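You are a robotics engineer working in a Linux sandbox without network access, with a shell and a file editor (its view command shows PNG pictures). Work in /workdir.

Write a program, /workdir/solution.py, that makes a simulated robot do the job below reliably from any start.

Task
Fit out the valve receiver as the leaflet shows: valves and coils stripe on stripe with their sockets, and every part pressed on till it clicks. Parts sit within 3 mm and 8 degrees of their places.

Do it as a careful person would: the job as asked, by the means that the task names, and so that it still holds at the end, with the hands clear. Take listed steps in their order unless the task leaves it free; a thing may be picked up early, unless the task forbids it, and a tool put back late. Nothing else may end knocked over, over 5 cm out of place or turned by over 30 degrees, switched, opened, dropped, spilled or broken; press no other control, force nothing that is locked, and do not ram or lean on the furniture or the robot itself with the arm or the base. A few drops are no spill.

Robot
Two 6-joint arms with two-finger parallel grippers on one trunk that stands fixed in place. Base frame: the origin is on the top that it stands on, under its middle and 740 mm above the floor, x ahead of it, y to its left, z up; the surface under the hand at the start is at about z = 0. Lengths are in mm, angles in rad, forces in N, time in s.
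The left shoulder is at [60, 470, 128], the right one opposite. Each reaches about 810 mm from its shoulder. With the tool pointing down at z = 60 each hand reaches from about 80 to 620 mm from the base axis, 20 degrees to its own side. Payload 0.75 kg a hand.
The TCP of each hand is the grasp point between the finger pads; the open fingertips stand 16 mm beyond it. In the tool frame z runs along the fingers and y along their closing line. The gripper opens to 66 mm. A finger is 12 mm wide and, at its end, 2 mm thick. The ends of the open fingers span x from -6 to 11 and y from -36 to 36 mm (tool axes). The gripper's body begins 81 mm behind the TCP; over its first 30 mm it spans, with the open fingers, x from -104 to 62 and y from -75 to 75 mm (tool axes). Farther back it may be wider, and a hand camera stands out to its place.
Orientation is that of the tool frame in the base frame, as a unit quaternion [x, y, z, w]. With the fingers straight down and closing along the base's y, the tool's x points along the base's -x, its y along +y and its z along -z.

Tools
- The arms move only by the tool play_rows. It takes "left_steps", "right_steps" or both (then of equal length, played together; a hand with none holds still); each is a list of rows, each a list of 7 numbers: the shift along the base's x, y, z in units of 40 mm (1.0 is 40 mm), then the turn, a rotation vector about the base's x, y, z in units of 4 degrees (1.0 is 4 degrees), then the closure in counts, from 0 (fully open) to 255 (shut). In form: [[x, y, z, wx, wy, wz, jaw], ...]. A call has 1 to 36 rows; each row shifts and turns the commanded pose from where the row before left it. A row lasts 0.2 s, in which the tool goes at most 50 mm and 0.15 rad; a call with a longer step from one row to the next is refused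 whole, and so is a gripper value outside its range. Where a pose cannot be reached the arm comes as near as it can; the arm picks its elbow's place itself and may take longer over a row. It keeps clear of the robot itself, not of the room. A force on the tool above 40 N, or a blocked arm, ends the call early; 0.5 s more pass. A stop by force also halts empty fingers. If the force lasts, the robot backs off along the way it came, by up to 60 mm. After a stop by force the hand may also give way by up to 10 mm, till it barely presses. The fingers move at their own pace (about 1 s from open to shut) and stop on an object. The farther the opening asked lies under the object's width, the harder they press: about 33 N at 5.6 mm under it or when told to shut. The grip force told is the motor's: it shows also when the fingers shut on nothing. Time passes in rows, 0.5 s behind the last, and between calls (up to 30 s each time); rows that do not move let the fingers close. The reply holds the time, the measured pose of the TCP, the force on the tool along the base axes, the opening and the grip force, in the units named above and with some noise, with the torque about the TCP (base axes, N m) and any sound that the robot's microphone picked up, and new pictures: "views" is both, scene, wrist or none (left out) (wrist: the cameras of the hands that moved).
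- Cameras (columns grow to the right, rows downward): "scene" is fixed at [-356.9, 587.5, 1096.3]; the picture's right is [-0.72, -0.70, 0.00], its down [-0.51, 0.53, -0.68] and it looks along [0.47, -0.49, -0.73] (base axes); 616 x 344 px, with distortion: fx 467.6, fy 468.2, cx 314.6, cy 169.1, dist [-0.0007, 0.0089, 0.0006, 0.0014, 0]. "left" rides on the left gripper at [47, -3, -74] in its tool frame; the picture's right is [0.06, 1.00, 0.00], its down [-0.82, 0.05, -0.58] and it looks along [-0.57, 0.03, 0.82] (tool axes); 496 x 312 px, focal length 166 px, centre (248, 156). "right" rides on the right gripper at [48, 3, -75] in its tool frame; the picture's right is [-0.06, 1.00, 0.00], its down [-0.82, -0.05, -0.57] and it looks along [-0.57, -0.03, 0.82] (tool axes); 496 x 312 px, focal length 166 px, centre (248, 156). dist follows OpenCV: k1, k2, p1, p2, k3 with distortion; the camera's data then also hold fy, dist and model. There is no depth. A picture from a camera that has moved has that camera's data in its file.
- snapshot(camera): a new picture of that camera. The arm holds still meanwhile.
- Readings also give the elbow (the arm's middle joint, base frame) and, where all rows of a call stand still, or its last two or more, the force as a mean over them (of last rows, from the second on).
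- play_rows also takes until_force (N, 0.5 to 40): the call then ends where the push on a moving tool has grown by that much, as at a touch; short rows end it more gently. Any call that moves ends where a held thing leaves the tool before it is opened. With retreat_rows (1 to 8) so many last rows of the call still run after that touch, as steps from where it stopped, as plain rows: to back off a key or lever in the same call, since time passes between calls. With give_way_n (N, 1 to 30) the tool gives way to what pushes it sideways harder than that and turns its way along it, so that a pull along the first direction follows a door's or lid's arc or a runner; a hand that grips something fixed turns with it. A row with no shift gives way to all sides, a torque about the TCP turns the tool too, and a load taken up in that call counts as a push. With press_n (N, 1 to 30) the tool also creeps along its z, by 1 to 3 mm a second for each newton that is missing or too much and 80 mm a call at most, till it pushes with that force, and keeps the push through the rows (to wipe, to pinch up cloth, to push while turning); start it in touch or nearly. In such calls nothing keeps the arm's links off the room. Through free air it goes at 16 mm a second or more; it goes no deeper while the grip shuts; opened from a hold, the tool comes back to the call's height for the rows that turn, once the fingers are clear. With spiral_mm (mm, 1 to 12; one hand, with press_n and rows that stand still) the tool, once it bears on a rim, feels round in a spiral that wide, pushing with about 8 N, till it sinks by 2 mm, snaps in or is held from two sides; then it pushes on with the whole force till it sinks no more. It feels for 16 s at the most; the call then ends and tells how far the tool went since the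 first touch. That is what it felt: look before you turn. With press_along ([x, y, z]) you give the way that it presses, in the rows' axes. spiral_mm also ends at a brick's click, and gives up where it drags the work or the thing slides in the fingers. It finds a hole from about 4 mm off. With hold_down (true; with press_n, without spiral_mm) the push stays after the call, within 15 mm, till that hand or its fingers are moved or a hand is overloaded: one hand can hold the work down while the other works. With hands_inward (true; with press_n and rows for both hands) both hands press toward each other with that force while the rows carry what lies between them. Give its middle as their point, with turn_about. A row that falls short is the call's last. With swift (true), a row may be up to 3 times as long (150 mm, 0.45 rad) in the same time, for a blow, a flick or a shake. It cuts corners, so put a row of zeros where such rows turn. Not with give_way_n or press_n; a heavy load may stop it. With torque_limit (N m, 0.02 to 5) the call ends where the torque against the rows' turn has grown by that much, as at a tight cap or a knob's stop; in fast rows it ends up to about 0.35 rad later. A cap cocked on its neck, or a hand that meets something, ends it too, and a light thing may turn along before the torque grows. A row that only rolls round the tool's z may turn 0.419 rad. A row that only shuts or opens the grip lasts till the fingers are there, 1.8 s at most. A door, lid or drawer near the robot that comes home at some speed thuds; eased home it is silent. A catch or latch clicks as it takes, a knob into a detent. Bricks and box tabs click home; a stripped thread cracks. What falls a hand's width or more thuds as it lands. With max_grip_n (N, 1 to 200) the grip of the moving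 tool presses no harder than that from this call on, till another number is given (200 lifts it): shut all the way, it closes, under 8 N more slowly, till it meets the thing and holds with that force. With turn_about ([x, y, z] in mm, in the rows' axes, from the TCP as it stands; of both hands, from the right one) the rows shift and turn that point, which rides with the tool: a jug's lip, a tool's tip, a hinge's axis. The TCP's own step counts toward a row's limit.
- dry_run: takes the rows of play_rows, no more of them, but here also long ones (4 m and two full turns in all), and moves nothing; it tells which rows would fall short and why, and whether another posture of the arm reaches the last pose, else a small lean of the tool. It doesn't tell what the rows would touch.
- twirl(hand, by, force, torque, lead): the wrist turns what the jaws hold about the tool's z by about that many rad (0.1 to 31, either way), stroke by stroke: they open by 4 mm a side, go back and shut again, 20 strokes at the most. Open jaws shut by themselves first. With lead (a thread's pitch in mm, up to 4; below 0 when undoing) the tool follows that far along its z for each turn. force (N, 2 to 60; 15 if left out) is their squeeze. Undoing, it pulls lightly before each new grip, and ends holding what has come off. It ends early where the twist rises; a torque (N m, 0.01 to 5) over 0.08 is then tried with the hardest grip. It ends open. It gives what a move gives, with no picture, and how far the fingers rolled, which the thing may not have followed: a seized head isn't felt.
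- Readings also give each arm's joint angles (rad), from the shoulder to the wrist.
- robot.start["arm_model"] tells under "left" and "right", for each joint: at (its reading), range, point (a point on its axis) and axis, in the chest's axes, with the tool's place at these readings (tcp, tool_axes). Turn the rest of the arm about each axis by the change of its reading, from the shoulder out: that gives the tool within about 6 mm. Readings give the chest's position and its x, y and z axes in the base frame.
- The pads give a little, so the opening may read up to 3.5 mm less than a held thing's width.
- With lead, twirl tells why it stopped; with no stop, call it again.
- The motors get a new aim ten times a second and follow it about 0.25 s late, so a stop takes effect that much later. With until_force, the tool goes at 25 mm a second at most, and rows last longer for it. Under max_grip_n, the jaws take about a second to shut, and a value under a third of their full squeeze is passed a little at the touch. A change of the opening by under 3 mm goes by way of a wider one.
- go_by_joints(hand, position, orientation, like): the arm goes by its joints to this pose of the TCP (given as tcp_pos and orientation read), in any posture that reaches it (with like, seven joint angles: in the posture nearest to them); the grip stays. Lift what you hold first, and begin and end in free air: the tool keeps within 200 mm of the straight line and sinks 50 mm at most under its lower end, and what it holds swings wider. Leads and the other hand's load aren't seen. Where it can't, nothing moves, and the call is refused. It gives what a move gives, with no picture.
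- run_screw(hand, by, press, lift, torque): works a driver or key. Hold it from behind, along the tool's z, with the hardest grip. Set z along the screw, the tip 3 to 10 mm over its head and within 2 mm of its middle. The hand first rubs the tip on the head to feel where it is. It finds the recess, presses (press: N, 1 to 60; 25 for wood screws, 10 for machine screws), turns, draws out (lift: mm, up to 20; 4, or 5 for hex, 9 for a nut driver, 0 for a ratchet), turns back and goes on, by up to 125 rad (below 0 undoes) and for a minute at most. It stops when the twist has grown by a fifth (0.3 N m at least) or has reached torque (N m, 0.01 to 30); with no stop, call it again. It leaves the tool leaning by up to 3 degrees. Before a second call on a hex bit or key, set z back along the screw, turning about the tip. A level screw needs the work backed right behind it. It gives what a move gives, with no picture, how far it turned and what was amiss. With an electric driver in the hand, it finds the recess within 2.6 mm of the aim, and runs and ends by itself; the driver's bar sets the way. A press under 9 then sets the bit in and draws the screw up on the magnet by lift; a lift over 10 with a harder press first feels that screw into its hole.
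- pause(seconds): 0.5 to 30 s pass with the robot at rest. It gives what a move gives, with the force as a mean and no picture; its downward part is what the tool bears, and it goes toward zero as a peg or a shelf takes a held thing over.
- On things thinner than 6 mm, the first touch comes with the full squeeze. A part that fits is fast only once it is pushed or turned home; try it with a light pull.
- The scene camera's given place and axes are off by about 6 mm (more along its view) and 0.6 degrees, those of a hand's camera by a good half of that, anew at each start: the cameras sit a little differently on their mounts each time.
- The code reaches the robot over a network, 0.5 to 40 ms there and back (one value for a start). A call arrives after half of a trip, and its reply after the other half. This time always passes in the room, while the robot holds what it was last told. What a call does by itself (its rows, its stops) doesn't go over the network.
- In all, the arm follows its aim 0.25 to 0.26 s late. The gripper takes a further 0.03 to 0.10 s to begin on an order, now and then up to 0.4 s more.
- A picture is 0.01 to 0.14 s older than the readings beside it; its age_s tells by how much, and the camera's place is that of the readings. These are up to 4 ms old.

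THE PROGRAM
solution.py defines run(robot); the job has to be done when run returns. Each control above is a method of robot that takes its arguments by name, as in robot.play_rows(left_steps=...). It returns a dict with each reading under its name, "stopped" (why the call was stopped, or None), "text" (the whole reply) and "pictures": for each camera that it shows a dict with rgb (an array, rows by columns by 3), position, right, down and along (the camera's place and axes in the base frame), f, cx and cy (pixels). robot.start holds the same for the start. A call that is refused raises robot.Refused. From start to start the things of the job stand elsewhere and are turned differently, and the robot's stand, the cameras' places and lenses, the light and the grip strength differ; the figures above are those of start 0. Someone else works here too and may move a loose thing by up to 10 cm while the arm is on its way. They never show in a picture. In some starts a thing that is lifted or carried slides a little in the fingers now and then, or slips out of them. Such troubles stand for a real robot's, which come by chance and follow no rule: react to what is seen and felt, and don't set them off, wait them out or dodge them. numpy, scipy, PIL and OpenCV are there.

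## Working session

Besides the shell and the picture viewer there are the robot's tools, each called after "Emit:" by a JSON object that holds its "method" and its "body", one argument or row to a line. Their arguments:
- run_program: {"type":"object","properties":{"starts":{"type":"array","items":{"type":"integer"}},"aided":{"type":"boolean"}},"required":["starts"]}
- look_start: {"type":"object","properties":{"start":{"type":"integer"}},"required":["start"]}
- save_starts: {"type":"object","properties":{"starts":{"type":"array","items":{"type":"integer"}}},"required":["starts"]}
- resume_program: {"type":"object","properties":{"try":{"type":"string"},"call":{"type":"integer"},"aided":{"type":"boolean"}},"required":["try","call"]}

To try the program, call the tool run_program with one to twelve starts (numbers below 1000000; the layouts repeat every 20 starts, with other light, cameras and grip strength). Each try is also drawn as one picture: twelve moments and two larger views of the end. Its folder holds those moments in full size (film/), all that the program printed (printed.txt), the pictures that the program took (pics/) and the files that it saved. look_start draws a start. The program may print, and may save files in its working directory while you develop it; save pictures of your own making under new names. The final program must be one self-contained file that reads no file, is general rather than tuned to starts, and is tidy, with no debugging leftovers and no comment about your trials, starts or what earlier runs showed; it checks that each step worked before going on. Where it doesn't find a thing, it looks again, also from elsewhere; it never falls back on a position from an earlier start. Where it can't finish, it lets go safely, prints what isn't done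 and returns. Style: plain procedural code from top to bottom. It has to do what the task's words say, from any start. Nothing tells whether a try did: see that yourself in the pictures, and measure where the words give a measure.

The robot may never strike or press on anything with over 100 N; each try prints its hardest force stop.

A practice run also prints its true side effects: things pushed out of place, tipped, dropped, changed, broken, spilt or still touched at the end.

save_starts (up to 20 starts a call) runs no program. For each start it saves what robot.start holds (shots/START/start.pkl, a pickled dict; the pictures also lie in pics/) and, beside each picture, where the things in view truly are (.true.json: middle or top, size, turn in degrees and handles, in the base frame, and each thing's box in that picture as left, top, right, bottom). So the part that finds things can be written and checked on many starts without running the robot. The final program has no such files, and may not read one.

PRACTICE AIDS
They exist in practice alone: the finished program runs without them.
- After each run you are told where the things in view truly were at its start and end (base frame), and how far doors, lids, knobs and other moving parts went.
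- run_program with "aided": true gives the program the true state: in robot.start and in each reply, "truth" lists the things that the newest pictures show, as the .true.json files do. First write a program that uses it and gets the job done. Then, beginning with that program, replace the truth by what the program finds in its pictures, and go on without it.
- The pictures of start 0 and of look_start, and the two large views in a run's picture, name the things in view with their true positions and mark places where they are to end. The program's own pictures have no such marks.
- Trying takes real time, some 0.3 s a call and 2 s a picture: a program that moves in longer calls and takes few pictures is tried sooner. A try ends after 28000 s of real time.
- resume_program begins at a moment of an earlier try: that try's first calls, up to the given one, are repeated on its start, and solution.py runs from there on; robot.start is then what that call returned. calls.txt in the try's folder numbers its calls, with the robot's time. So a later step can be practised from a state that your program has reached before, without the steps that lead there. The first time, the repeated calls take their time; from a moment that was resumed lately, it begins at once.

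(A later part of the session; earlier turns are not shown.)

```bash
cd /workdir; ls; wc -l src/*.py dev/*.py; ls runs | tail -20
```

```text
dev
pics
runs
shots
solution.py
src
start0
v
   223 src/10_geometry.py
   135 src/20_things.py
   185 src/30_arms.py
   212 src/40_cameras.py
   108 src/45_fitting.py
   130 src/50_travel.py
    71 src/55_survey.py
   157 src/60_planning.py
   206 src/70_handling.py
   132 src/90_run.py
    71 dev/aid.py
    40 dev/aided.py
    37 dev/ba.py
    15 dev/ba2.py
    72 dev/base.py
     5 dev/build.py
    16 dev/cal.py
    36 dev/dbg.py
   120 dev/eng.py
    31 dev/errm.py
    23 dev/exp1.py
    27 dev/exp2.py
    46 dev/exp3.py
    53 dev/fake.py
    20 dev/fing.py
    55 dev/fing2.py
    20 dev/fing3.py
    18 dev/fix.py
    21 dev/fric.py
    49 dev/fric2.py
    22 dev/kin0.py
    14 dev/lay.py
     9 dev/logger.py
    19 dev/mont.py
    19 dev/prof.py
    23 dev/rect0.py
    18 dev/resp.py
    26 dev/resp2.py
  1559 dev/sol.py
    11 dev/stiff.py
    12 dev/t_cal.py
    15 dev/t_grip.py
    16 dev/t_leaf.py
    48 dev/t_plan.py
    11 dev/t_pole.py
    24 dev/t_rich.py
    14 dev/t_ring.py
    15 dev/t_surv.py
     9 dev/tab.py
    11 dev/tab2.py
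    20 dev/top.py
    25 dev/unw.py
     6 dev/up.py
    47 dev/vw.py
  4327 total
002_start0
003_start0
003_start1
003_start2
004_start2
005_start19
005_start2
006_start19
006_start2
007_start2
008_start2
009_start2
010_start2
011_start2
012_start2
013_start2
014_start0
014_start19
014_start2
014_start9
```

```bash
cd /workdir; cat src/10_geometry.py src/20_things.py
```

```text
"""Fits out the valve receiver: valves, cans, coils, crystals and knobs, in the leaflet's order."""
from types import SimpleNamespace as Record

import cv2
import numpy as np

# ---------------------------------------------------------------- poses

UP = np.array([0.0, 0.0, 1.0])


def pose(rotation=np.eye(3), position=(0, 0, 0)):
    m = np.zeros(np.broadcast_shapes(rotation.shape[:-2], np.shape(position)[:-1]) + (4, 4))
    m[..., :3, :3], m[..., :3, 3], m[..., 3, 3] = rotation, position, 1
    return m


def shift(x, y, z):
    return pose(position=(x, y, z))


def turn(vector):
    return cv2.Rodrigues(np.asarray(vector, float))[0]


def turn_vector(rotation):
    sine = np.array([rotation[2, 1] - rotation[1, 2], rotation[0, 2] - rotation[2, 0],
                     rotation[1, 0] - rotation[0, 1]]) / 2
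    size, cosine = np.linalg.norm(sine), (np.trace(rotation) - 1) / 2
    if cosine < -0.99:
        return cv2.Rodrigues(np.ascontiguousarray(rotation))[0].ravel()
    return sine * np.arctan2(size, cosine) / max(size, 1e-12)


def plane_turn(a, i, j):
    m = np.zeros(np.shape(a) + (3, 3)) + np.eye(3)
    m[..., i, i], m[..., i, j], m[..., j, i], m[..., j, j] = np.cos(a), -np.sin(a), np.sin(a), np.cos(a)
    return m


def rx(a):
    return plane_turn(a, 1, 2)


def ry(a):
    return plane_turn(a, 2, 0)


def rz(a):
    return plane_turn(a, 0, 1)


def inverse(m):
    back = np.swapaxes(m[..., :3, :3], -1, -2)
    return pose(back, -(back @ m[..., :3, 3:])[..., 0])


def apply(m, points):
    origin = m[..., :3, 3] if np.ndim(points) == 1 else m[..., None, :3, 3]
    return np.asarray(points) @ np.swapaxes(m[..., :3, :3], -1, -2) + origin


def nudged(m, step):
    """m turned about its own origin by step[:3] and shifted by step[3:], in the outer axes."""
    return pose(turn(step[:3]) @ m[:3, :3], m[:3, 3] + step[3:])


def difference(a, b):
    """The step for which nudged(b, step) is a."""
    return np.r_[turn_vector(a[:3, :3] @ b[:3, :3].T), a[:3, 3] - b[:3, 3]]


def raised(m, height):
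    return shift(0, 0, height) @ m


def unit(v):
    return v / np.maximum(np.linalg.norm(v, axis=-1, keepdims=True), 1e-12)


def wrap(a):
    return (a + np.pi) % (2 * np.pi) - np.pi


def leaning(heading, lean):
    """Tool axes: fingers down, then leant towards the heading with the camera underneath (degrees)."""
    return rz(np.radians(heading)) @ ry(np.pi - np.radians(lean))


# ---------------------------------------------------------------- solids

GLASS, MIRROR = (115, 120, 118), (125, 125, 125)


def box(x0, x1, y0, y1, z0, z1, side=(0, 0, 0), top=None):
    return Record(round=False, pose=shift((x0 + x1) / 2, (y0 + y1) / 2, (z0 + z1) / 2),
                  size=np.array([x1 - x0, y1 - y0, z1 - z0]) / 2, side=side, top=top or side)


def cone(x, y, z0, z1, r0, r1, side=(0, 0, 0), top=None):
    return Record(round=True, pose=shift(x, y, z0), size=np.array([z1 - z0, r0, r1], float),
                  side=side, top=top or side)


def placed(m, solids):
    return [Record(round=s.round, pose=m @ s.pose, size=s.size, side=s.side, top=s.top) for s in solids]


def bounds(s):
    """Middle and radius of a ball round the solid."""
    if s.round:
        return s.pose[:3, 3] + s.pose[:3, 2] * s.size[0] / 2, np.hypot(s.size[0] / 2, s.size[1:].max())
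    return s.pose[:3, 3], np.linalg.norm(s.size)


def distance(solids, points, far=40.0):
    """Signed distance of each point from the nearest solid, up to far."""
    best = np.full(len(points), far)
    if not len(points):
        return best
    low, high = points.min(0) - far, points.max(0) + far
    for s in solids:
        middle, radius = bounds(s)
        if (middle + radius < low).any() or (middle - radius > high).any():
            continue
        p = (points - s.pose[:3, 3]) @ s.pose[:3, :3]
        if s.round:
            height, r0, r1 = s.size
            radius = r0 + (r1 - r0) * np.clip(p[:, 2] / height, 0, 1)
            out = np.stack([np.hypot(p[:, 0], p[:, 1]) - radius, np.abs(p[:, 2] - height / 2) - height / 2])
        else:
            out = (np.abs(p) - s.size).T
        best = np.minimum(best, np.sqrt((np.maximum(out, 0) ** 2).sum(0)) + np.minimum(out.max(0), 0))
    return best


def ray_hits(s, origin, rays):
    """Distance along each ray to the solid, and whether it meets an end face."""
    o = (origin - s.pose[:3, 3]) @ s.pose[:3, :3]
    d = rays @ s.pose[:3, :3]
    d = np.where(np.abs(d) < 1e-9, 1e-9, d)
    if not s.round:
        entry = (-np.sign(d) * s.size - o) / d
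        near, far = entry.max(1), ((np.sign(d) * s.size - o) / d).min(1)
        return np.where((near < far) & (near > 0), near, np.inf), entry.argmax(1) == 2
    height, r0, r1 = s.size
    slope = (r1 - r0) / height
    radius = r0 + slope * o[2]
    a = d[:, 0] ** 2 + d[:, 1] ** 2 - (slope * d[:, 2]) ** 2
    b = o[0] * d[:, 0] + o[1] * d[:, 1] - radius * slope * d[:, 2]
    root = b * b - a * (o[0] ** 2 + o[1] ** 2 - radius ** 2)
    wall = (-b - np.sqrt(np.maximum(root, 0))) / np.where(np.abs(a) < 1e-12, 1e-12, a)
    z = o[2] + wall * d[:, 2]
    wall = np.where((root > 0) & (z >= 0) & (z <= height) & (wall > 0), wall, np.inf)
    upward = d[:, 2] > 0
    end = (np.where(upward, 0, height) - o[2]) / d[:, 2]
    inside = np.hypot(o[0] + end * d[:, 0], o[1] + end * d[:, 1]) <= np.where(upward, r0, r1)
    end = np.where(inside & (end > 0), end, np.inf)
    return np.minimum(wall, end), end < wall


def cast(solids, origin, rays):
    """Distance, index and colour of the first opaque solid that each ray meets; glass before it tints the colour."""
    depth, index, colour = np.full(len(rays), np.inf), np.full(len(rays), -1), np.full((len(rays), 3), 110.0)
    glass = depth.copy()
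    for i, s in enumerate(solids):
        middle, radius = bounds(s)
        to = middle - origin
        spare = to @ to - radius ** 2
        near = np.nonzero(rays @ to > np.sqrt(spare))[0] if spare > 0 else np.arange(len(rays))
        if len(near) and s.side is GLASS:
            glass[near] = np.minimum(glass[near], ray_hits(s, origin, rays[near])[0])
        elif len(near):
            t, end = ray_hits(s, origin, rays[near])
            first = t < depth[near]
            near = near[first]
            depth[near], index[near] = t[first], i
            colour[near] = np.where(end[first, None], s.top, s.side)
    return depth, index, colour + 0.4 * (glass < depth)[:, None] * (GLASS - colour)


def outline(s, origin, spacing):
    """Points and tangents along the edges of the solid as seen from origin, spacing (rad) apart."""
    o = (origin - s.pose[:3, 3]) @ s.pose[:3, :3]
    step = np.clip(spacing * np.linalg.norm(o), 0.5, 12)
    lines, points, tangents = [], [np.zeros((0, 3))], [np.zeros((0, 3))]
    if s.round:
        height, r0, r1 = s.size
        for z, r in ((0, r0), (height, r1))[int(height < 1):]:
            a = np.linspace(0, 2 * np.pi, int(np.clip(2 * np.pi * r / step, 6, 64)), endpoint=False)
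            points.append(np.stack([r * np.cos(a), r * np.sin(a), z + 0 * a], 1))
            tangents.append(np.stack([-np.sin(a), np.cos(a), 0 * a], 1))
        cosine = (r0 + (r1 - r0) * o[2] / height) / max(np.hypot(o[0], o[1]), 1e-6)
        for sign in (-1, 1) if abs(cosine) < 1 else ():
            out = rz(np.arctan2(o[1], o[0]) + sign * np.arccos(cosine))[:, 0]
            lines.append((out * r0, out * r1 + UP * height))
    else:
        for along, b, c in ((0, 1, 2), (1, 2, 0), (2, 0, 1)):
            for sb, sc in ((-1, -1), (-1, 1), (1, -1), (1, 1)):
                if o[b] * sb > s.size[b] or o[c] * sc > s.size[c]:
                    middle, half = np.zeros(3), np.eye(3)[along] * s.size[along]
                    middle[b], middle[c] = sb * s.size[b], sc * s.size[c]
                    lines.append((middle - half, middle + half))
    for a, b in lines:
        count = int(min(np.linalg.norm(b - a) / step, 60))
        if count:
            points.append(a + (np.arange(count)[:, None] + 0.5) / count * (b - a))
            tangents.append(np.tile(unit(b - a), (count, 1)))
    return apply(s.pose, np.vstack(points)), np.vstack(tangents) @ s.pose[:3, :3].T


def skin(s, step):
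    """Points spread over the surface of the solid."""
    if s.round:
        height, r0, r1 = s.size
        a = np.linspace(0, 2 * np.pi, 12, endpoint=False)
        rings = [np.stack([r * np.cos(a), r * np.sin(a), t * height + 0 * a], 1)
                 for t in np.linspace(0, 1, int(height / step) + 2) for r in [r0 + (r1 - r0) * t]]
        return apply(s.pose, np.vstack(rings + [[0, 0, 0], [0, 0, height]]))
    grid = np.stack(np.meshgrid(*[np.linspace(-h, h, int(2 * h / step) + 2) for h in s.size]), -1).reshape(-1, 3)
    return apply(s.pose, grid[(np.abs(grid) > s.size - 1e-6).any(1)])


# ---------------------------------------------------------------- the receiver on its work board

BOARD_TOP, DECK, SOCKET_TOP, HOLDER_TOP, RING_TOP = 9.0, 59.0, 74.0, 71.3, 24.0
SOCKETS = {"V1": (432.6, 53.4), "RED": (432.6, -11.4), "V2": (432.6, -76.2),
           "GREEN": (374.1, 21.0), "OUTPUT": (371.9, -49.8), "RECT": (365.8, -120.7)}
HOLDERS = {"BLUE": (311.2, -23.6), "YELLOW": (311.2, -80.3)}
SHAFTS = {"GAIN": (315.3, 49.3), "TUNE": (315.3, -165.3)}
RINGS = [(368.6, 128.3), (368.6, 194.1), (368.6, -252.3), (368.6, -319.1), (472.7, -250.2), (472.7, -316.9)]
SLOTS = [(272.6, -319.3), (272.6, -252.5)]
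TABLE = [box(-150, 900, -900, 900, -40, 0, (165, 158, 140))]


def receiver():
    """The board with its rings and slots, and the bare chassis."""
    wood, wood_side = (145, 114, 80), (60, 46, 33)
    solids = [box(214, 534, -354, 226, 0, BOARD_TOP, (110, 85, 58), (58, 80, 100)),
              box(285.5, 461.6, -209.5, 81.7, BOARD_TOP, DECK, (54, 60, 61), (98, 103, 99)),
              box(396.8, 456.5, -203.2, -133.5, DECK, 120.5, (25, 25, 25), (42, 42, 42)),
              cone(357.6, -189.4, DECK, 102, 13.2, 13.2, (75, 75, 73), (125, 125, 122)),
              box(216.1, 225.8, -120, -10, BOARD_TOP, BOARD_TOP + 0.2, (185, 185, 175))]
    for x, y in SOCKETS.values():
        solids += [cone(x, y, DECK, SOCKET_TOP, 17.5, 17.5, (32, 21, 16), (70, 48, 40)),
                   cone(x, y, SOCKET_TOP, SOCKET_TOP + 0.1, 4, 4, (10, 8, 8)),
                   cone(x - 14.1, y, SOCKET_TOP, SOCKET_TOP + 0.2, 2.2, 2.2, (190, 185, 175)),
                   box(x - 17.9, x - 17, y - 1.6, y + 1.6, DECK + 1.5, SOCKET_TOP - 1.2, (140, 138, 130))]
    for (x, y), label in zip(HOLDERS.values(), ((48, 66, 115), (165, 128, 45))):
        solids += [box(x - 7.6, x + 7.6, y - 15.1, y + 15.1, DECK, HOLDER_TOP, (105, 100, 90), (215, 212, 197)),
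                   box(x - 17, x - 11.4, y - 15, y + 15, DECK, DECK + 0.2, label)]
    for x, y in SHAFTS.values():
        solids += [cone(x, y, DECK, DECK + 4.3, 6.4, 6.4, (55, 46, 27), (110, 86, 40)),
                   cone(x, y, DECK + 4.3, DECK + 20.7, 3, 3, (72, 68, 60), (135, 135, 133))]
    for x, y in RINGS:
        solids += [cone(x, y, BOARD_TOP, RING_TOP, 15.1, 15.1, wood_side, wood),
                   cone(x, y, RING_TOP, RING_TOP + 0.1, 11.4, 11.4, (45, 41, 35))]
    for x, y in SLOTS:
        solids += [box(x + d - 3.4, x + d + 3.4, y - 15.1, y + 15.1, BOARD_TOP, 20.2, wood_side, wood)
                   for d in (-5.4, 5.4)]
    return solids


RECEIVER = receiver()


# ---------------------------------------------------------------- the parts: foot at the origin, stripe towards -y

BLACK, STEEL, WHITE, COPPER = (32, 31, 30), (140, 140, 138), (200, 200, 190), (125, 62, 22)


def lathe(profile, side, top=None):
    return [cone(0, 0, z0, z1, r0, r1, side, top) for (z0, r0), (z1, r1) in zip(profile, profile[1:]) if z1 > z0]


def octal_base(radius, top, colour):
    pins = [cone(8.7 * np.cos(a), 8.7 * np.sin(a), 2, 13, 1.1, 1.1, (105, 105, 103))
            for a in np.radians(np.arange(22.5, 360, 45))]
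    return lathe([(13, radius), (top, radius)], colour) + lathe([(0.5, 3.8), (13, 3.8)], colour) + pins


def new_kind(name, solids, hull, holds, **traits):
    """holds: heights and widths at which to grip. entry: the way from the first touch to the seat. stripe: its radius.
    symmetry: the turn after which it fits again. bite: how far the fingertips may pass its axis when it lies."""
    points = np.vstack([skin(s, 12) for s in hull])
    usual = dict(stripe=None, symmetry=360, turn_step=15, stands=True, entry=13, bite=12, best_slant=24, best_height=21,
                 length=points[:, 2].max(), widest=2 * points[:, 0].max(), lying=points[:, 1].max())
    return Record(name=name, solids=solids, hull=hull, points=points, holds=holds, **{**usual, **traits})


def small_valve():
    bulb = [(30, 14), (70, 14), (74, 12.8)]
    solids = (octal_base(15, 30, BLACK) + lathe(bulb, GLASS) + lathe([(40, 6), (66, 6)], (45, 45, 47))
              + lathe([(74, 12.8), (79, 9), (82, 3.5)], (75, 77, 78)))
    hull = lathe([(0, 10), (13, 10), (13, 15), (30, 15), (30, 14), (72, 14), (82, 7)], BLACK)
    return new_kind("small valve", solids, hull, [(23, 30), (38, 28), (52, 28), (65, 28)], stripe=15)


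def tall_valve():
    bulb = [(31, 15.5), (66, 22.5), (78, 20), (90, 15), (102, 14.5)]
    solids = (octal_base(16.5, 31, (95, 48, 36)) + lathe(bulb, GLASS) + lathe([(38, 6.5), (80, 6.5)], (45, 45, 47))
              + lathe([(102, 14.5), (109, 10.5), (112, 5)], (85, 87, 88)))
    hull = lathe([(0, 10), (13, 10), (13, 16.5), (33, 16.5)] + bulb[1:] + [(112, 8)], BLACK)
    return new_kind("tall valve", solids, hull, [(23, 33), (66, 45), (96, 29.5)], stripe=16.5)


def metal_valve():
    body = [(30, 16), (33.5, 16), (33.5, 13), (81, 13), (84, 11)]
    hull = lathe([(0, 10), (13, 10), (13, 15), (30, 15)] + body, BLACK)
    return new_kind("black metal valve", octal_base(15.15, 30, BLACK) + lathe(body, BLACK), hull,
                    [(23, 30.3), (46, 26), (60, 26), (73, 26)], stripe=15)


def coil(name, colour, winding):
    solids = (octal_base(15, 30, colour) + lathe([(30, 14.6), (77, 14.6), (77, 16.5), (80, 16.5)], colour)
              + lathe([(z, 15) for z in winding], COPPER))
    hull = lathe([(0, 10), (13, 10), (13, 15), (77, 15), (77, 16.5), (80, 16.5)], BLACK)
    return new_kind(name, solids, hull, [(23, 30), (37, 30), (52, 30), (66, 30)], stripe=15)


def crystal(name, colour):
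    solids = [box(-10.5, 10.5, -5, 5, 9, 39, colour), box(-8, 8, -5.1, 5.1, 15.5, 35.5, (165, 165, 165))]
    solids += [cone(x, 0, 0, 9, 0.9, 0.9, (165, 165, 160)) for x in (-6.2, 6.2)]
    return new_kind(name, solids, [solids[0], box(-7, 7, -2, 2, 0, 9)], [(17, 21), (24, 21), (31, 21)],
                    symmetry=180, turn_step=90, stands=False, entry=9, bite=3.2, best_slant=45, best_height=24)


def can():
    solids = lathe([(0, 21), (91.5, 21), (93, 19.5)], MIRROR)
    return new_kind("screening can", solids, solids, [(22, 42), (38, 42), (54, 42), (70, 42)], symmetry=15, entry=86,
                    best_slant=32, best_height=50)


def knob():
    body = lathe([(0, 15), (17, 14.7), (21, 12.3)], BLACK)
    return new_kind("fluted knob", body + lathe([(21, 8.5), (21.2, 8.5)], STEEL), body, [(10, 30)], symmetry=15,
                    entry=16, best_slant=20, best_height=7)


KINDS = {kind.name: kind for kind in (
    small_valve(), can(), coil("green coil", (30, 95, 48), (36, 46)), coil("red coil", (160, 42, 38), (38, 56)),
    metal_valve(), tall_valve(), crystal("yellow crystal", (165, 128, 35)), crystal("blue crystal", (35, 52, 120)),
    knob())}

# the leaflet's steps: which kind goes where, and how high its foot then is
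STEPS = [("small valve", SOCKETS["V1"], 61), ("small valve", SOCKETS["V2"], 61),
         ("screening can", SOCKETS["V1"], 59), ("screening can", SOCKETS["V2"], 59),
         ("red coil", SOCKETS["RED"], 61), ("green coil", SOCKETS["GREEN"], 61),
         ("tall valve", SOCKETS["OUTPUT"], 61), ("black metal valve", SOCKETS["RECT"], 61),
         ("yellow crystal", HOLDERS["YELLOW"], 62.3), ("blue crystal", HOLDERS["BLUE"], 62.3),
         ("fluted knob", SHAFTS["GAIN"], 64), ("fluted knob", SHAFTS["TUNE"], 64)]


def new_part(kind, m):
    return Record(kind=kind, pose=m, stripe=0.0, evidence=np.zeros(360), views=[], hand=None, seated=False,
                  lost=False, share=0.0, failures=[])
```

```bash
cd /workdir; cat src/30_arms.py src/40_cameras.py
```

```text
# ---------------------------------------------------------------- arms

SHOULDERS = {"left": np.array([60.0, 470, 128]), "right": np.array([60.0, -470, 128])}
UPPER_ARM, FOREARM, HAND_LENGTH = np.array([59.55, 0, 300]), 300.0, 199.75
JOINT_LOW = np.array([-2.6, -1.7, 0.42, -2.9, 0.3, -2.95])
JOINT_HIGH = np.array([2.6, 1.17, 2.75, 2.9, 2.13, 2.95])
JOINT_PLAY = np.array([0.004, 0.014, 0.009, 0.004, 0.0045, 0.0045])
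FULL_OPENING = 66.0
HAND_BODY = [box(-32, 30, -75, 75, -116, -81), box(34, 62, -14, 14, -97, -71),
             box(-110, -58, -22, 22, -146, -97), box(-38, 38, -38, 38, -215, -116)]
BODY_POINTS = np.vstack([skin(s, 22) for s in HAND_BODY])
# cross-sections of a finger: z, x from and to, y from and to beyond half the opening
FINGER = np.array([[16, -3, 10, 0, 2.5], [8, -6, 11, 0.7, 5.5], [0, -8, 13, 1.5, 9], [-12, -12, 15, 2.7, 14],
                   [-26, -16, 18, 4, 19.5], [-39, -21, 21, 5.5, 25], [-48, -25, 27, 6.5, 27],
                   [-58, -25, 25, 7.5, 28], [-70, -23, 21, 8, 28]])
FINGER_POINTS = np.array([(x, y, z) for z, x0, x1, y0, y1 in FINGER for x in (x0, (x0 + x1) / 2, x1)
                          for y in (y0, y1)])

robot = None
world = Record(reading={}, sounds=[], hands={}, parts=[], heights=None)


def forward(side, q):
    upper = rz(q[..., 0]) @ ry(q[..., 1])
    fore = upper @ ry(q[..., 2])
    rotation = fore @ rz(q[..., 3]) @ ry(q[..., 4]) @ rz(q[..., 5])
    return pose(rotation, SHOULDERS[side] + upper @ UPPER_ARM + fore[..., 2] * FOREARM + rotation[..., 2] * HAND_LENGTH)


def backward(side, m):
    """Joint angles (elbow up) for tool poses; the elbow is straight where the arm is too short."""
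    x, y, z = np.moveaxis(m[..., :3, 3] - HAND_LENGTH * m[..., :3, 2] - SHOULDERS[side], -1, 0)
    upper, offset = np.linalg.norm(UPPER_ARM), np.arctan2(UPPER_ARM[0], UPPER_ARM[2])
    cosine = np.clip((x * x + y * y + z * z - upper ** 2 - FOREARM ** 2) / (2 * upper * FOREARM), -1, 1)
    waist, bend = np.arctan2(y, x), np.arccos(cosine)
    shoulder = np.arctan2(np.hypot(x, y), z) - offset - np.arctan2(FOREARM * np.sin(bend), upper + FOREARM * cosine)
    w = ry(-shoulder - bend - offset) @ rz(-waist) @ m[..., :3, :3]
    return np.stack([waist, shoulder, bend + offset, np.arctan2(w[..., 1, 2], w[..., 0, 2]),
                     np.arccos(np.clip(w[..., 2, 2], -1, 1)), np.arctan2(w[..., 2, 1], -w[..., 2, 0])], -1)


def read_pose(side):
    quaternion = unit(np.array(world.reading[side + "_orientation"]))
    half = np.arctan2(np.linalg.norm(quaternion[:3]), quaternion[3])
    return pose(turn(2 * half * unit(quaternion[:3])), world.reading[side + "_tcp_pos"])


def jacobian(side, q):
    """How the tool is nudged by each joint."""
    upper, fore = rz(q[0]) @ ry(q[1]), rz(q[0]) @ ry(q[1] + q[2])
    tip = forward(side, q)
    axes = np.array([UP, upper[:, 1], upper[:, 1], fore[:, 2], (fore @ rz(q[3]))[:, 1], tip[:3, 2]])
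    wrist = tip[:3, 3] - HAND_LENGTH * tip[:3, 2]
    points = np.array([SHOULDERS[side]] * 2 + [SHOULDERS[side] + upper @ UPPER_ARM] + [wrist] * 3)
    return np.vstack([axes.T, np.cross(axes, tip[:3, 3] - points).T])


def read_joints(hand):
    """The joint angles, refined by the more exact reading of the tool's position."""
    q = np.array(world.reading[hand.side + "_joint angles"])[[0, 1, 3, 4, 5, 6]]
    if hand.side == "left":
        q = q * [-1, 1, 1, -1, 1, -1]
    weight = np.array([1, 1, 1, 0.008, 0.008, 0.008])
    slope = jacobian(hand.side, q) * weight[:, None]
    miss = difference(read_pose(hand.side), forward(hand.side, q)) * weight
    return q + np.linalg.solve(slope.T @ slope + np.eye(6), slope.T @ miss)


def opening(hand):
    return world.reading[hand.side + "_gripper_width"]


def base_error(hand, errors):
    return nudged(shift(*SHOULDERS[hand.side]), errors[6:12]) @ shift(*-SHOULDERS[hand.side])


def tool_at(hand, q, errors=None):
    """Where the tool truly is at these readings. errors: of the joints, the arm's base and the camera's mount."""
    errors = hand.errors if errors is None else errors
    return base_error(hand, errors) @ forward(hand.side, q + errors[:6])


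def tool(hand):
    return tool_at(hand, read_joints(hand))


def mount(hand, errors=None):
    return nudged(hand.mount, (hand.errors if errors is None else errors)[12:])


def joints_for(hand, m):
    """The readings at which the tool truly is at m."""
    return backward(hand.side, inverse(base_error(hand, hand.errors)) @ m) - hand.errors[:6]


def leeway(q):
    """How far the joints are from the nearest end of their ranges."""
    return np.minimum(q - JOINT_LOW, JOINT_HIGH - q).min(-1)


def finger_points(width):
    one = FINGER_POINTS + np.multiply.outer(width, [[0, 0.5, 0]])
    return np.concatenate([one, one * [1, -1, 1]], -2)


def jaw_count(width):
    return float(np.clip(255 * (1 - width / FULL_OPENING), 0, 255))


def take_reply(reply):
    world.reading = {**world.reading, "stopped": None, **reply}
    world.sounds += str(reply.get("heard") or "").split(",")
    return world.reading


def play(hand, rows, **options):
    return take_reply(robot.play_rows(**{hand.side + "_steps": rows}, **options))


def drive(hand, path, rest=0, **options):
    """Plays a path of joint readings, leading each joint by its play so that friction does not hold it back."""
    q = read_joints(hand)
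    for start in range(0, len(path), 32):
        before, slack, rows = q, hand.slack, []
        aim = forward(hand.side, q + slack)
        for target in path[start:start + 32]:
            moving = np.abs(target - q) > 0.0006
            slack = np.where(moving, np.sign(target - q) * JOINT_PLAY, slack)
            q = np.where(moving, target, q)
            step = difference(forward(hand.side, q + slack), aim)
            aim = forward(hand.side, q + slack)
            count = int(max(np.linalg.norm(step[:3]) / 0.148, np.linalg.norm(step[3:]) / 49.5)) + 1
            rows += [[*step[3:] / 40 / count, *np.degrees(step[:3]) / 4 / count, hand.jaw]] * count
        rows += [[0, 0, 0, 0, 0, 0, hand.jaw]] * rest * (start + 32 >= len(path))
        for first in range(0, len(rows), 36):
            if play(hand, rows[first:first + 36], **options)["stopped"]:
                break
        reached = read_joints(hand)
        hand.slack = np.where(np.abs(reached - before) > 0.03, slack,
                              np.clip(slack + q - reached, -1.2 * JOINT_PLAY, 1.2 * JOINT_PLAY))
        if world.reading["stopped"]:
            return False
        q = reached
    return True


def line_path(hand, start, goal, step=25.0):
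    """Joint readings along a straight line of the tool, or None if the arm cannot follow it."""
    change = difference(goal, start)
    count = int(max(np.linalg.norm(change[3:]) / step, np.linalg.norm(change[:3]) / (0.004 * step))) + 1
    path = joints_for(hand, np.array([nudged(start, change * i / count) for i in range(count + 1)]))
    return list(path[1:]) if leeway(path[1:]).min() > 0 and np.abs(np.diff(path, axis=0)).max() < 0.6 else None


def joint_path(hand, start, goal):
    poses = forward(hand.side, np.linspace(start, goal, 7))
    steps = np.array([difference(a, b) for a, b in zip(poses, poses[1:])])
    count = int(6 * max(np.linalg.norm(steps[:, :3], axis=1).max() / 0.13,
                        np.linalg.norm(steps[:, 3:], axis=1).max() / 42)) + 1
    return list(np.linspace(start, goal, count + 1)[1:])


def nudge(hand, steps, **options):
    """Plays steps of the tool, each a turn and a shift in the base's axes."""
    return play(hand, [[*step[3:] / 40, *np.degrees(step[:3]) / 4, hand.jaw] for step in steps], **options)


def outward(hand):
    return unit((read_pose(hand.side)[:3, 3] - SHOULDERS[hand.side]) * [1, 1, 0])


def swoop(hand, goal, height=24.0, sway=5.0):
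    """Rises and comes down again on goal. Coming the same way each time, the joints' friction repeats itself."""
    change = difference(goal, tool(hand))
    rise, aside = np.r_[0, 0, 0, UP * height], np.r_[0, 0, 0, np.cross(UP, outward(hand)) * sway]
    count = int(max(np.linalg.norm(change[:3]) / 0.12, np.linalg.norm(change[3:]) / 30)) + 1
    nudge(hand, [rise] + [(change + aside) / count] * count + [-aside - rise / 4] + [-rise / 4] * 3 + [0 * rise])
    hand.slack = JOINT_PLAY * np.clip(np.linalg.solve(jacobian(hand.side, read_joints(hand)), -rise) / JOINT_PLAY, -1, 1)


def set_opening(hand, width, **options):
    hand.jaw = jaw_count(width)
    play(hand, [[0, 0, 0, 0, 0, 0, hand.jaw]] * 2, **options)


# ---------------------------------------------------------------- pictures and edges

FOCAL, CENTRE, WIDTH, HEIGHT = 166.0, np.array([247.5, 155.5]), 496, 312
# straight stretches of the outline of the finger on the +y side, with the finger to their one side
FINGER_RIM = np.array([[[0.4, 0, 15.5], [7.2, 0.1, 15.7]], [[8.9, 3.2, 13.9], [15.3, 15.5, -16.4]],
                       [[24.8, 10.5, -44], [26, 23.4, -44.1]], [[-22, 5.9, -43.4], [-2.1, 0.3, 12.7]],
                       [[10.3, 6.1, -41.9], [8.7, 5.8, -34.9]], [[17.8, 7.4, -51.3], [10.8, 6.8, -43.8]],
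                       [[3.5, 7.4, -56.3], [14.9, 7.6, -56.1]]])


def project(camera, points):
    p = (np.asarray(points) - camera[:3, 3]) @ camera[:3, :3]
    return p[..., :2] / np.maximum(p[..., 2:], 1e-3) * FOCAL + CENTRE


def rays_of(camera, pixels):
    return unit(np.concatenate([(pixels - CENTRE) / FOCAL, np.ones(pixels.shape[:-1] + (1,))], -1) @ camera[:3, :3].T)


def log_colour(rgb):
    return np.log(np.asarray(rgb, np.float32) + 20)


def sample(image, pixels):
    flat = np.clip(pixels, -9, 9999).astype(np.float32).reshape(-1, 2)
    if not len(flat):
        return np.zeros(pixels.shape[:-1] + image.shape[2:], image.dtype)
    grid = np.vstack([flat, np.zeros((-len(flat) % 256, 2), np.float32)]).reshape(-1, 256, 2)
    values = cv2.remap(image, grid, None, cv2.INTER_LINEAR, borderMode=cv2.BORDER_REPLICATE)
    return values.reshape((-1,) + image.shape[2:])[:len(flat)].reshape(pixels.shape[:-1] + image.shape[2:])


def finger_mask(camera_mount, width, margin=3):
    """1 where the picture shows a finger, and along the picture's border."""
    mask = np.zeros((HEIGHT, WIDTH), np.uint8)
    corners = np.array([[(x, y + width / 2, z) for x in (x0, x1) for y in (y0, y1)] for z, x0, x1, y0, y1 in FINGER])
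    corners[0, :, 0] += [2, 2, -1, -1]
    corners[1:3, :, 0] += [2, 2, -1, -1]
    for sign in (-1, 1):
        for pair in zip(corners, corners[1:]):
            pixels = np.clip(project(camera_mount, np.vstack(pair) * [1, sign, 1]), -3000, 3000)
            cv2.fillConvexPoly(mask, cv2.convexHull(np.rint(pixels).astype(np.int32)), 1)
    mask = cv2.dilate(mask, np.ones((2 * margin + 1,) * 2))
    mask[:2] = mask[-2:] = mask[:, :2] = mask[:, -2:] = 1
    return mask.astype(np.float32)


def model_edges(own, others, camera, mask, spacing=3.0):
    """The visible edge points of own: place, normal in the picture, colour step and which solid."""
    origin = camera[:3, 3]
    pieces = [outline(s, origin, spacing / FOCAL) for s in own]
    points, tangents = np.vstack([p[0] for p in pieces]), np.vstack([p[1] for p in pieces])
    owner = np.concatenate([np.full(len(p[0]), i) for i, p in enumerate(pieces)])
    pixels = project(camera, points)
    keep = ((points - origin) @ camera[:3, 2] > 15) & (sample(mask, pixels) < 0.1)
    points, tangents, owner, pixels = points[keep], tangents[keep], owner[keep], pixels[keep]
    normals = unit(project(camera, points + 0.1 * tangents) - pixels)[:, ::-1] * [-1, 1]
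    depth, index, colour = cast(own + others, origin,
                                rays_of(camera, np.vstack([pixels, pixels - 0.8 * normals, pixels + 0.8 * normals])))
    index, colour = index.reshape(3, -1), colour.reshape(3, -1, 3)
    steps = log_colour(colour[2]) - log_colour(colour[1])
    clear, shiny = np.array([(s.side is GLASS, s.side is MIRROR) for s in own])[owner].T
    steps[shiny & (index[1] != index[2]) | clear] = np.nan
    keep = ((depth[:len(points)] > np.linalg.norm(points - origin, axis=1) - 1)
            & ~(np.linalg.norm(steps, axis=1) < 0.1) & np.where(clear, index[1] == index[2], (index[1:] == owner).any(0)))
    return Record(points=points[keep], normals=normals[keep], steps=steps[keep], owner=owner[keep])


def find_edges(image, pixels, normals, steps, reach):
    """Offset along each normal to the best edge with the expected colour step (NaN: any), and a weight for it."""
    offsets = np.arange(-reach - 2, reach + 2.01, 0.5)
    profile = sample(image, pixels[:, None] + offsets[None, :, None] * normals[:, None])
    logs, unknown = log_colour(profile), np.isnan(steps[:, :1])
    size = np.where(unknown[:, 0], 0.4, np.linalg.norm(steps, axis=1))
    contrast, change, offsets = logs[:, 4:] - logs[:, :-4], profile[:, 3:-1] - profile[:, 1:-3], offsets[2:-2]
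    wanted = np.where(unknown[..., None], unit(contrast), (steps / size[:, None])[:, None])
    along, slope = (contrast * wanted).sum(2), (change * wanted).sum(2)
    fit = along - 0.5 * np.sqrt(np.maximum((contrast ** 2).sum(2) - along ** 2, 0))
    peak = (slope[:, 1:-1] >= slope[:, :-2]) & (slope[:, 1:-1] > slope[:, 2:])
    score = peak * np.minimum(fit[:, 1:-1] / (0.55 * size[:, None]), 1.2) * np.exp(-(offsets[1:-1] / reach) ** 2)
    i, k = np.arange(len(pixels)), score.argmax(1) + 1
    a, b, c = slope[i, k - 1], slope[i, k], slope[i, k + 1]
    found = offsets[k] + 0.5 * np.clip(0.5 * (a - c) / np.minimum(a - 2 * b + c, -1e-6), -1, 1)
    return found, np.clip(fit[i, k] / (0.35 * size), 0, 1) * (score.max(1) > 0) * (fit[i, k] > 0.06)


def edge_motion(camera, points, normals, pivot):
    """How far each edge point moves along its normal when it is nudged about the pivot."""
    p = (points - camera[:3, 3]) @ camera[:3, :3]
    slope = np.c_[normals, -(normals * p[:, :2]).sum(1) / p[:, 2]] * FOCAL / p[:, 2:] @ camera[:3, :3].T
    return np.c_[np.cross(points - pivot, slope), slope]


def robust_step(motion, found, weight, reach, stiffness, strain):
    """The step that best explains the edge offsets, against a spring that is already strained."""
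    step = np.zeros(motion.shape[1])
    for _ in range(4):
        trust = weight / (1 + ((found - motion @ step) / (0.3 * reach)) ** 2) ** 2
        information = motion.T @ (motion * trust[:, None])
        step = np.linalg.solve(information + stiffness, motion.T @ (trust * found) - stiffness @ strain)
    return step, trust, information


def coarse_turn(image, pixels, edges, reach):
    """The turn of the camera, up to reach degrees, that lays the most model edges on edges of the picture."""
    soft = cv2.GaussianBlur(log_colour(image), (0, 0), 1.2)
    gradient = np.dstack([cv2.Sobel(soft, -1, 1, 0), cv2.Sobel(soft, -1, 0, 1)]) / 8
    some = slice(None, None, len(pixels) // 300 + 1)
    steps, normals = edges.steps[some], edges.normals[some]
    wanted = (np.c_[steps * normals[:, :1], steps * normals[:, 1:]] / (0.2 * (steps ** 2).sum(1))[:, None])
    rays = rays_of(np.eye(4), pixels[some])
    pans = np.radians(np.arange(-reach, reach + 0.01, 0.7))
    best = (-1, None)
    for roll in np.radians(np.arange(-reach, reach + 0.01, 1.5)):
        turns = np.array([turn((a, b, roll)) for a in pans for b in pans])
        spots = np.rint(project(np.eye(4), np.einsum("rij,nj->rni", turns, rays))).astype(int)
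        seen = gradient[np.clip(spots[..., 1], 0, HEIGHT - 1), np.clip(spots[..., 0], 0, WIDTH - 1)]
        scores = np.clip(np.einsum("rnk,nk->rn", seen, wanted.astype(np.float32)), -0.3, 1).mean(1)
        best = max(best, (scores.max(), turns[scores.argmax()].T), key=lambda pair: pair[0])
    return best[1]


# ---------------------------------------------------------------- calibration

def new_hand(side):
    picture = robot.start["pictures"][side]
    camera = pose(turn(turn_vector(np.c_[picture["right"], picture["down"], picture["along"]])), picture["position"])
    spread = np.r_[np.radians([1.0, 1.0, 1.0, 3.0, 2.0, 4.0]), np.radians([0.8, 0.8, 0.1]), [4, 4, 4],
                   np.radians([0.4, 0.4, 0.4]), [4, 3, 4]]
    return Record(side=side, mount=inverse(read_pose(side)) @ camera, errors=np.zeros(18),
                  covariance=np.diag(spread ** 2), slack=np.zeros(6), jaw=0.0, held=None)


def learn(hand, sensitivity, innovation, noise):
    """One Kalman update of the hand's errors."""
    gain = hand.covariance @ sensitivity.T @ np.linalg.inv(sensitivity @ hand.covariance @ sensitivity.T + noise)
    hand.errors = hand.errors + gain @ innovation
    hand.covariance = (np.eye(18) - gain @ sensitivity) @ hand.covariance


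def calibrate_mount(hand, rgb):
    """Finds how the camera sits on the hand from the outline of the open fingers."""
    image = rgb.astype(np.float32)
    along = FINGER_RIM[:, 1] - FINGER_RIM[:, 0]
    points = (FINGER_RIM[:, :1] + np.linspace(0, 1, 12)[:, None] * along[:, None]).reshape(-1, 3)
    points, along = points + [0, FULL_OPENING / 2, 0], np.repeat(along, 12, 0)
    points, along = np.vstack([points, points * [1, -1, 1]]), np.vstack([along, along * [-1, 1, -1]])
    stiffness, fits = np.diag([1e4] * 3 + [0.05] * 3), []
    for start in [(0, 0, 0)] + [tuple(7 * sign * axis) for axis in np.eye(3) for sign in (-1, 1)]:
        camera = shift(*start) @ hand.mount
        for reach in (20, 14, 9, 6, 4, 2):
            pixels = project(camera, points)
            normals = unit(project(camera, points + 0.01 * along) - pixels)[:, ::-1] * [1, -1]
            found, weight = find_edges(image, pixels, normals, np.full((len(points), 3), 0.7), reach)
            weight = weight * ((pixels > 2) & (pixels < [WIDTH - 3, HEIGHT - 3])).all(1)
            step, trust, information = robust_step(-edge_motion(camera, points, normals, camera[:3, 3]), found,
                                                   weight, reach, stiffness, difference(camera, hand.mount))
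            camera = nudged(camera, step)
        fits.append((trust.mean(), camera, information))
    quality, camera, information = max(fits, key=lambda fit: fit[0])
    if quality > 0.35:
        noise = 3 * np.linalg.inv(information + stiffness) + np.diag([0.002] * 3 + [0.3] * 3) ** 2
        learn(hand, np.eye(18)[12:], difference(camera, mount(hand)), noise)
    return quality


def locate_camera(hand, rgb, solids):
    """The view of this picture, with the camera's pose fitted to the receiver; the hand learns from the fit."""
    q = read_joints(hand)
    expected = tool_at(hand, q) @ mount(hand)
    sensitivity = np.stack([difference(tool_at(hand, q, e) @ mount(hand, e), expected) / 1e-4
                            for e in hand.errors + 1e-4 * np.eye(18)], 1)
    scatter = np.diag([0.002] * 3 + [0.6] * 3) ** 2
    doubt = sensitivity @ hand.covariance @ sensitivity.T + scatter
    view = Record(rgb=rgb, image=rgb.astype(np.float32), camera=expected, hand=hand, quality=0.0, width=opening(hand),
                  joints=q, mount=mount(hand), mask=finger_mask(mount(hand), opening(hand)))
    mask = view.mask
    if hand.held is not None:
        mask = mask.copy()
        pixels = project(mount(hand), apply(hand.grip, hand.held.kind.points))
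        hull = cv2.convexHull(np.rint(np.clip(pixels, -3000, 3000)).astype(np.int32))
        cv2.fillConvexPoly(mask, hull, 1)
        cv2.polylines(mask, [hull], True, 1, 9)
    camera, stiffness = expected, np.linalg.inv(2 * doubt)
    edges = model_edges(RECEIVER, solids + TABLE, camera, mask)
    if len(edges.points) < 60:
        return view
    blur = np.degrees(np.sqrt(np.diag(doubt)[:3].max() + np.diag(doubt)[3:].max() / 200 ** 2))
    reaches = (3, 2, 1.5)
    if blur > 0.5:
        camera = camera @ pose(coarse_turn(view.image, project(camera, edges.points), edges, min(9, 1 + 2.5 * blur)))
        reaches = (6, 5, 4, 3, 2, 1.5)
    for reach in reaches:
        if reach in (6, 4):
            edges = model_edges(RECEIVER, solids + TABLE, camera, mask)
        found, weight = find_edges(view.image, project(camera, edges.points), edges.normals, edges.steps, reach)
        step, trust, information = robust_step(-edge_motion(camera, edges.points, edges.normals, camera[:3, 3]),
                                               found, weight, reach, stiffness, difference(camera, expected))
        camera = nudged(camera, step)
    view.quality = trust.mean() if len(trust) else 0.0
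    if view.quality > 0.25 and trust.sum() > 40:
        view.camera = camera
        learn(hand, sensitivity, difference(camera, expected), scatter + 4 * np.linalg.inv(information + stiffness))
        view.mount = mount(hand)
    return view


def look(hand):
    picture = take_reply(robot.snapshot(camera=hand.side))["pictures"][hand.side]
    return locate_camera(hand, picture["rgb"], part_solids())
```

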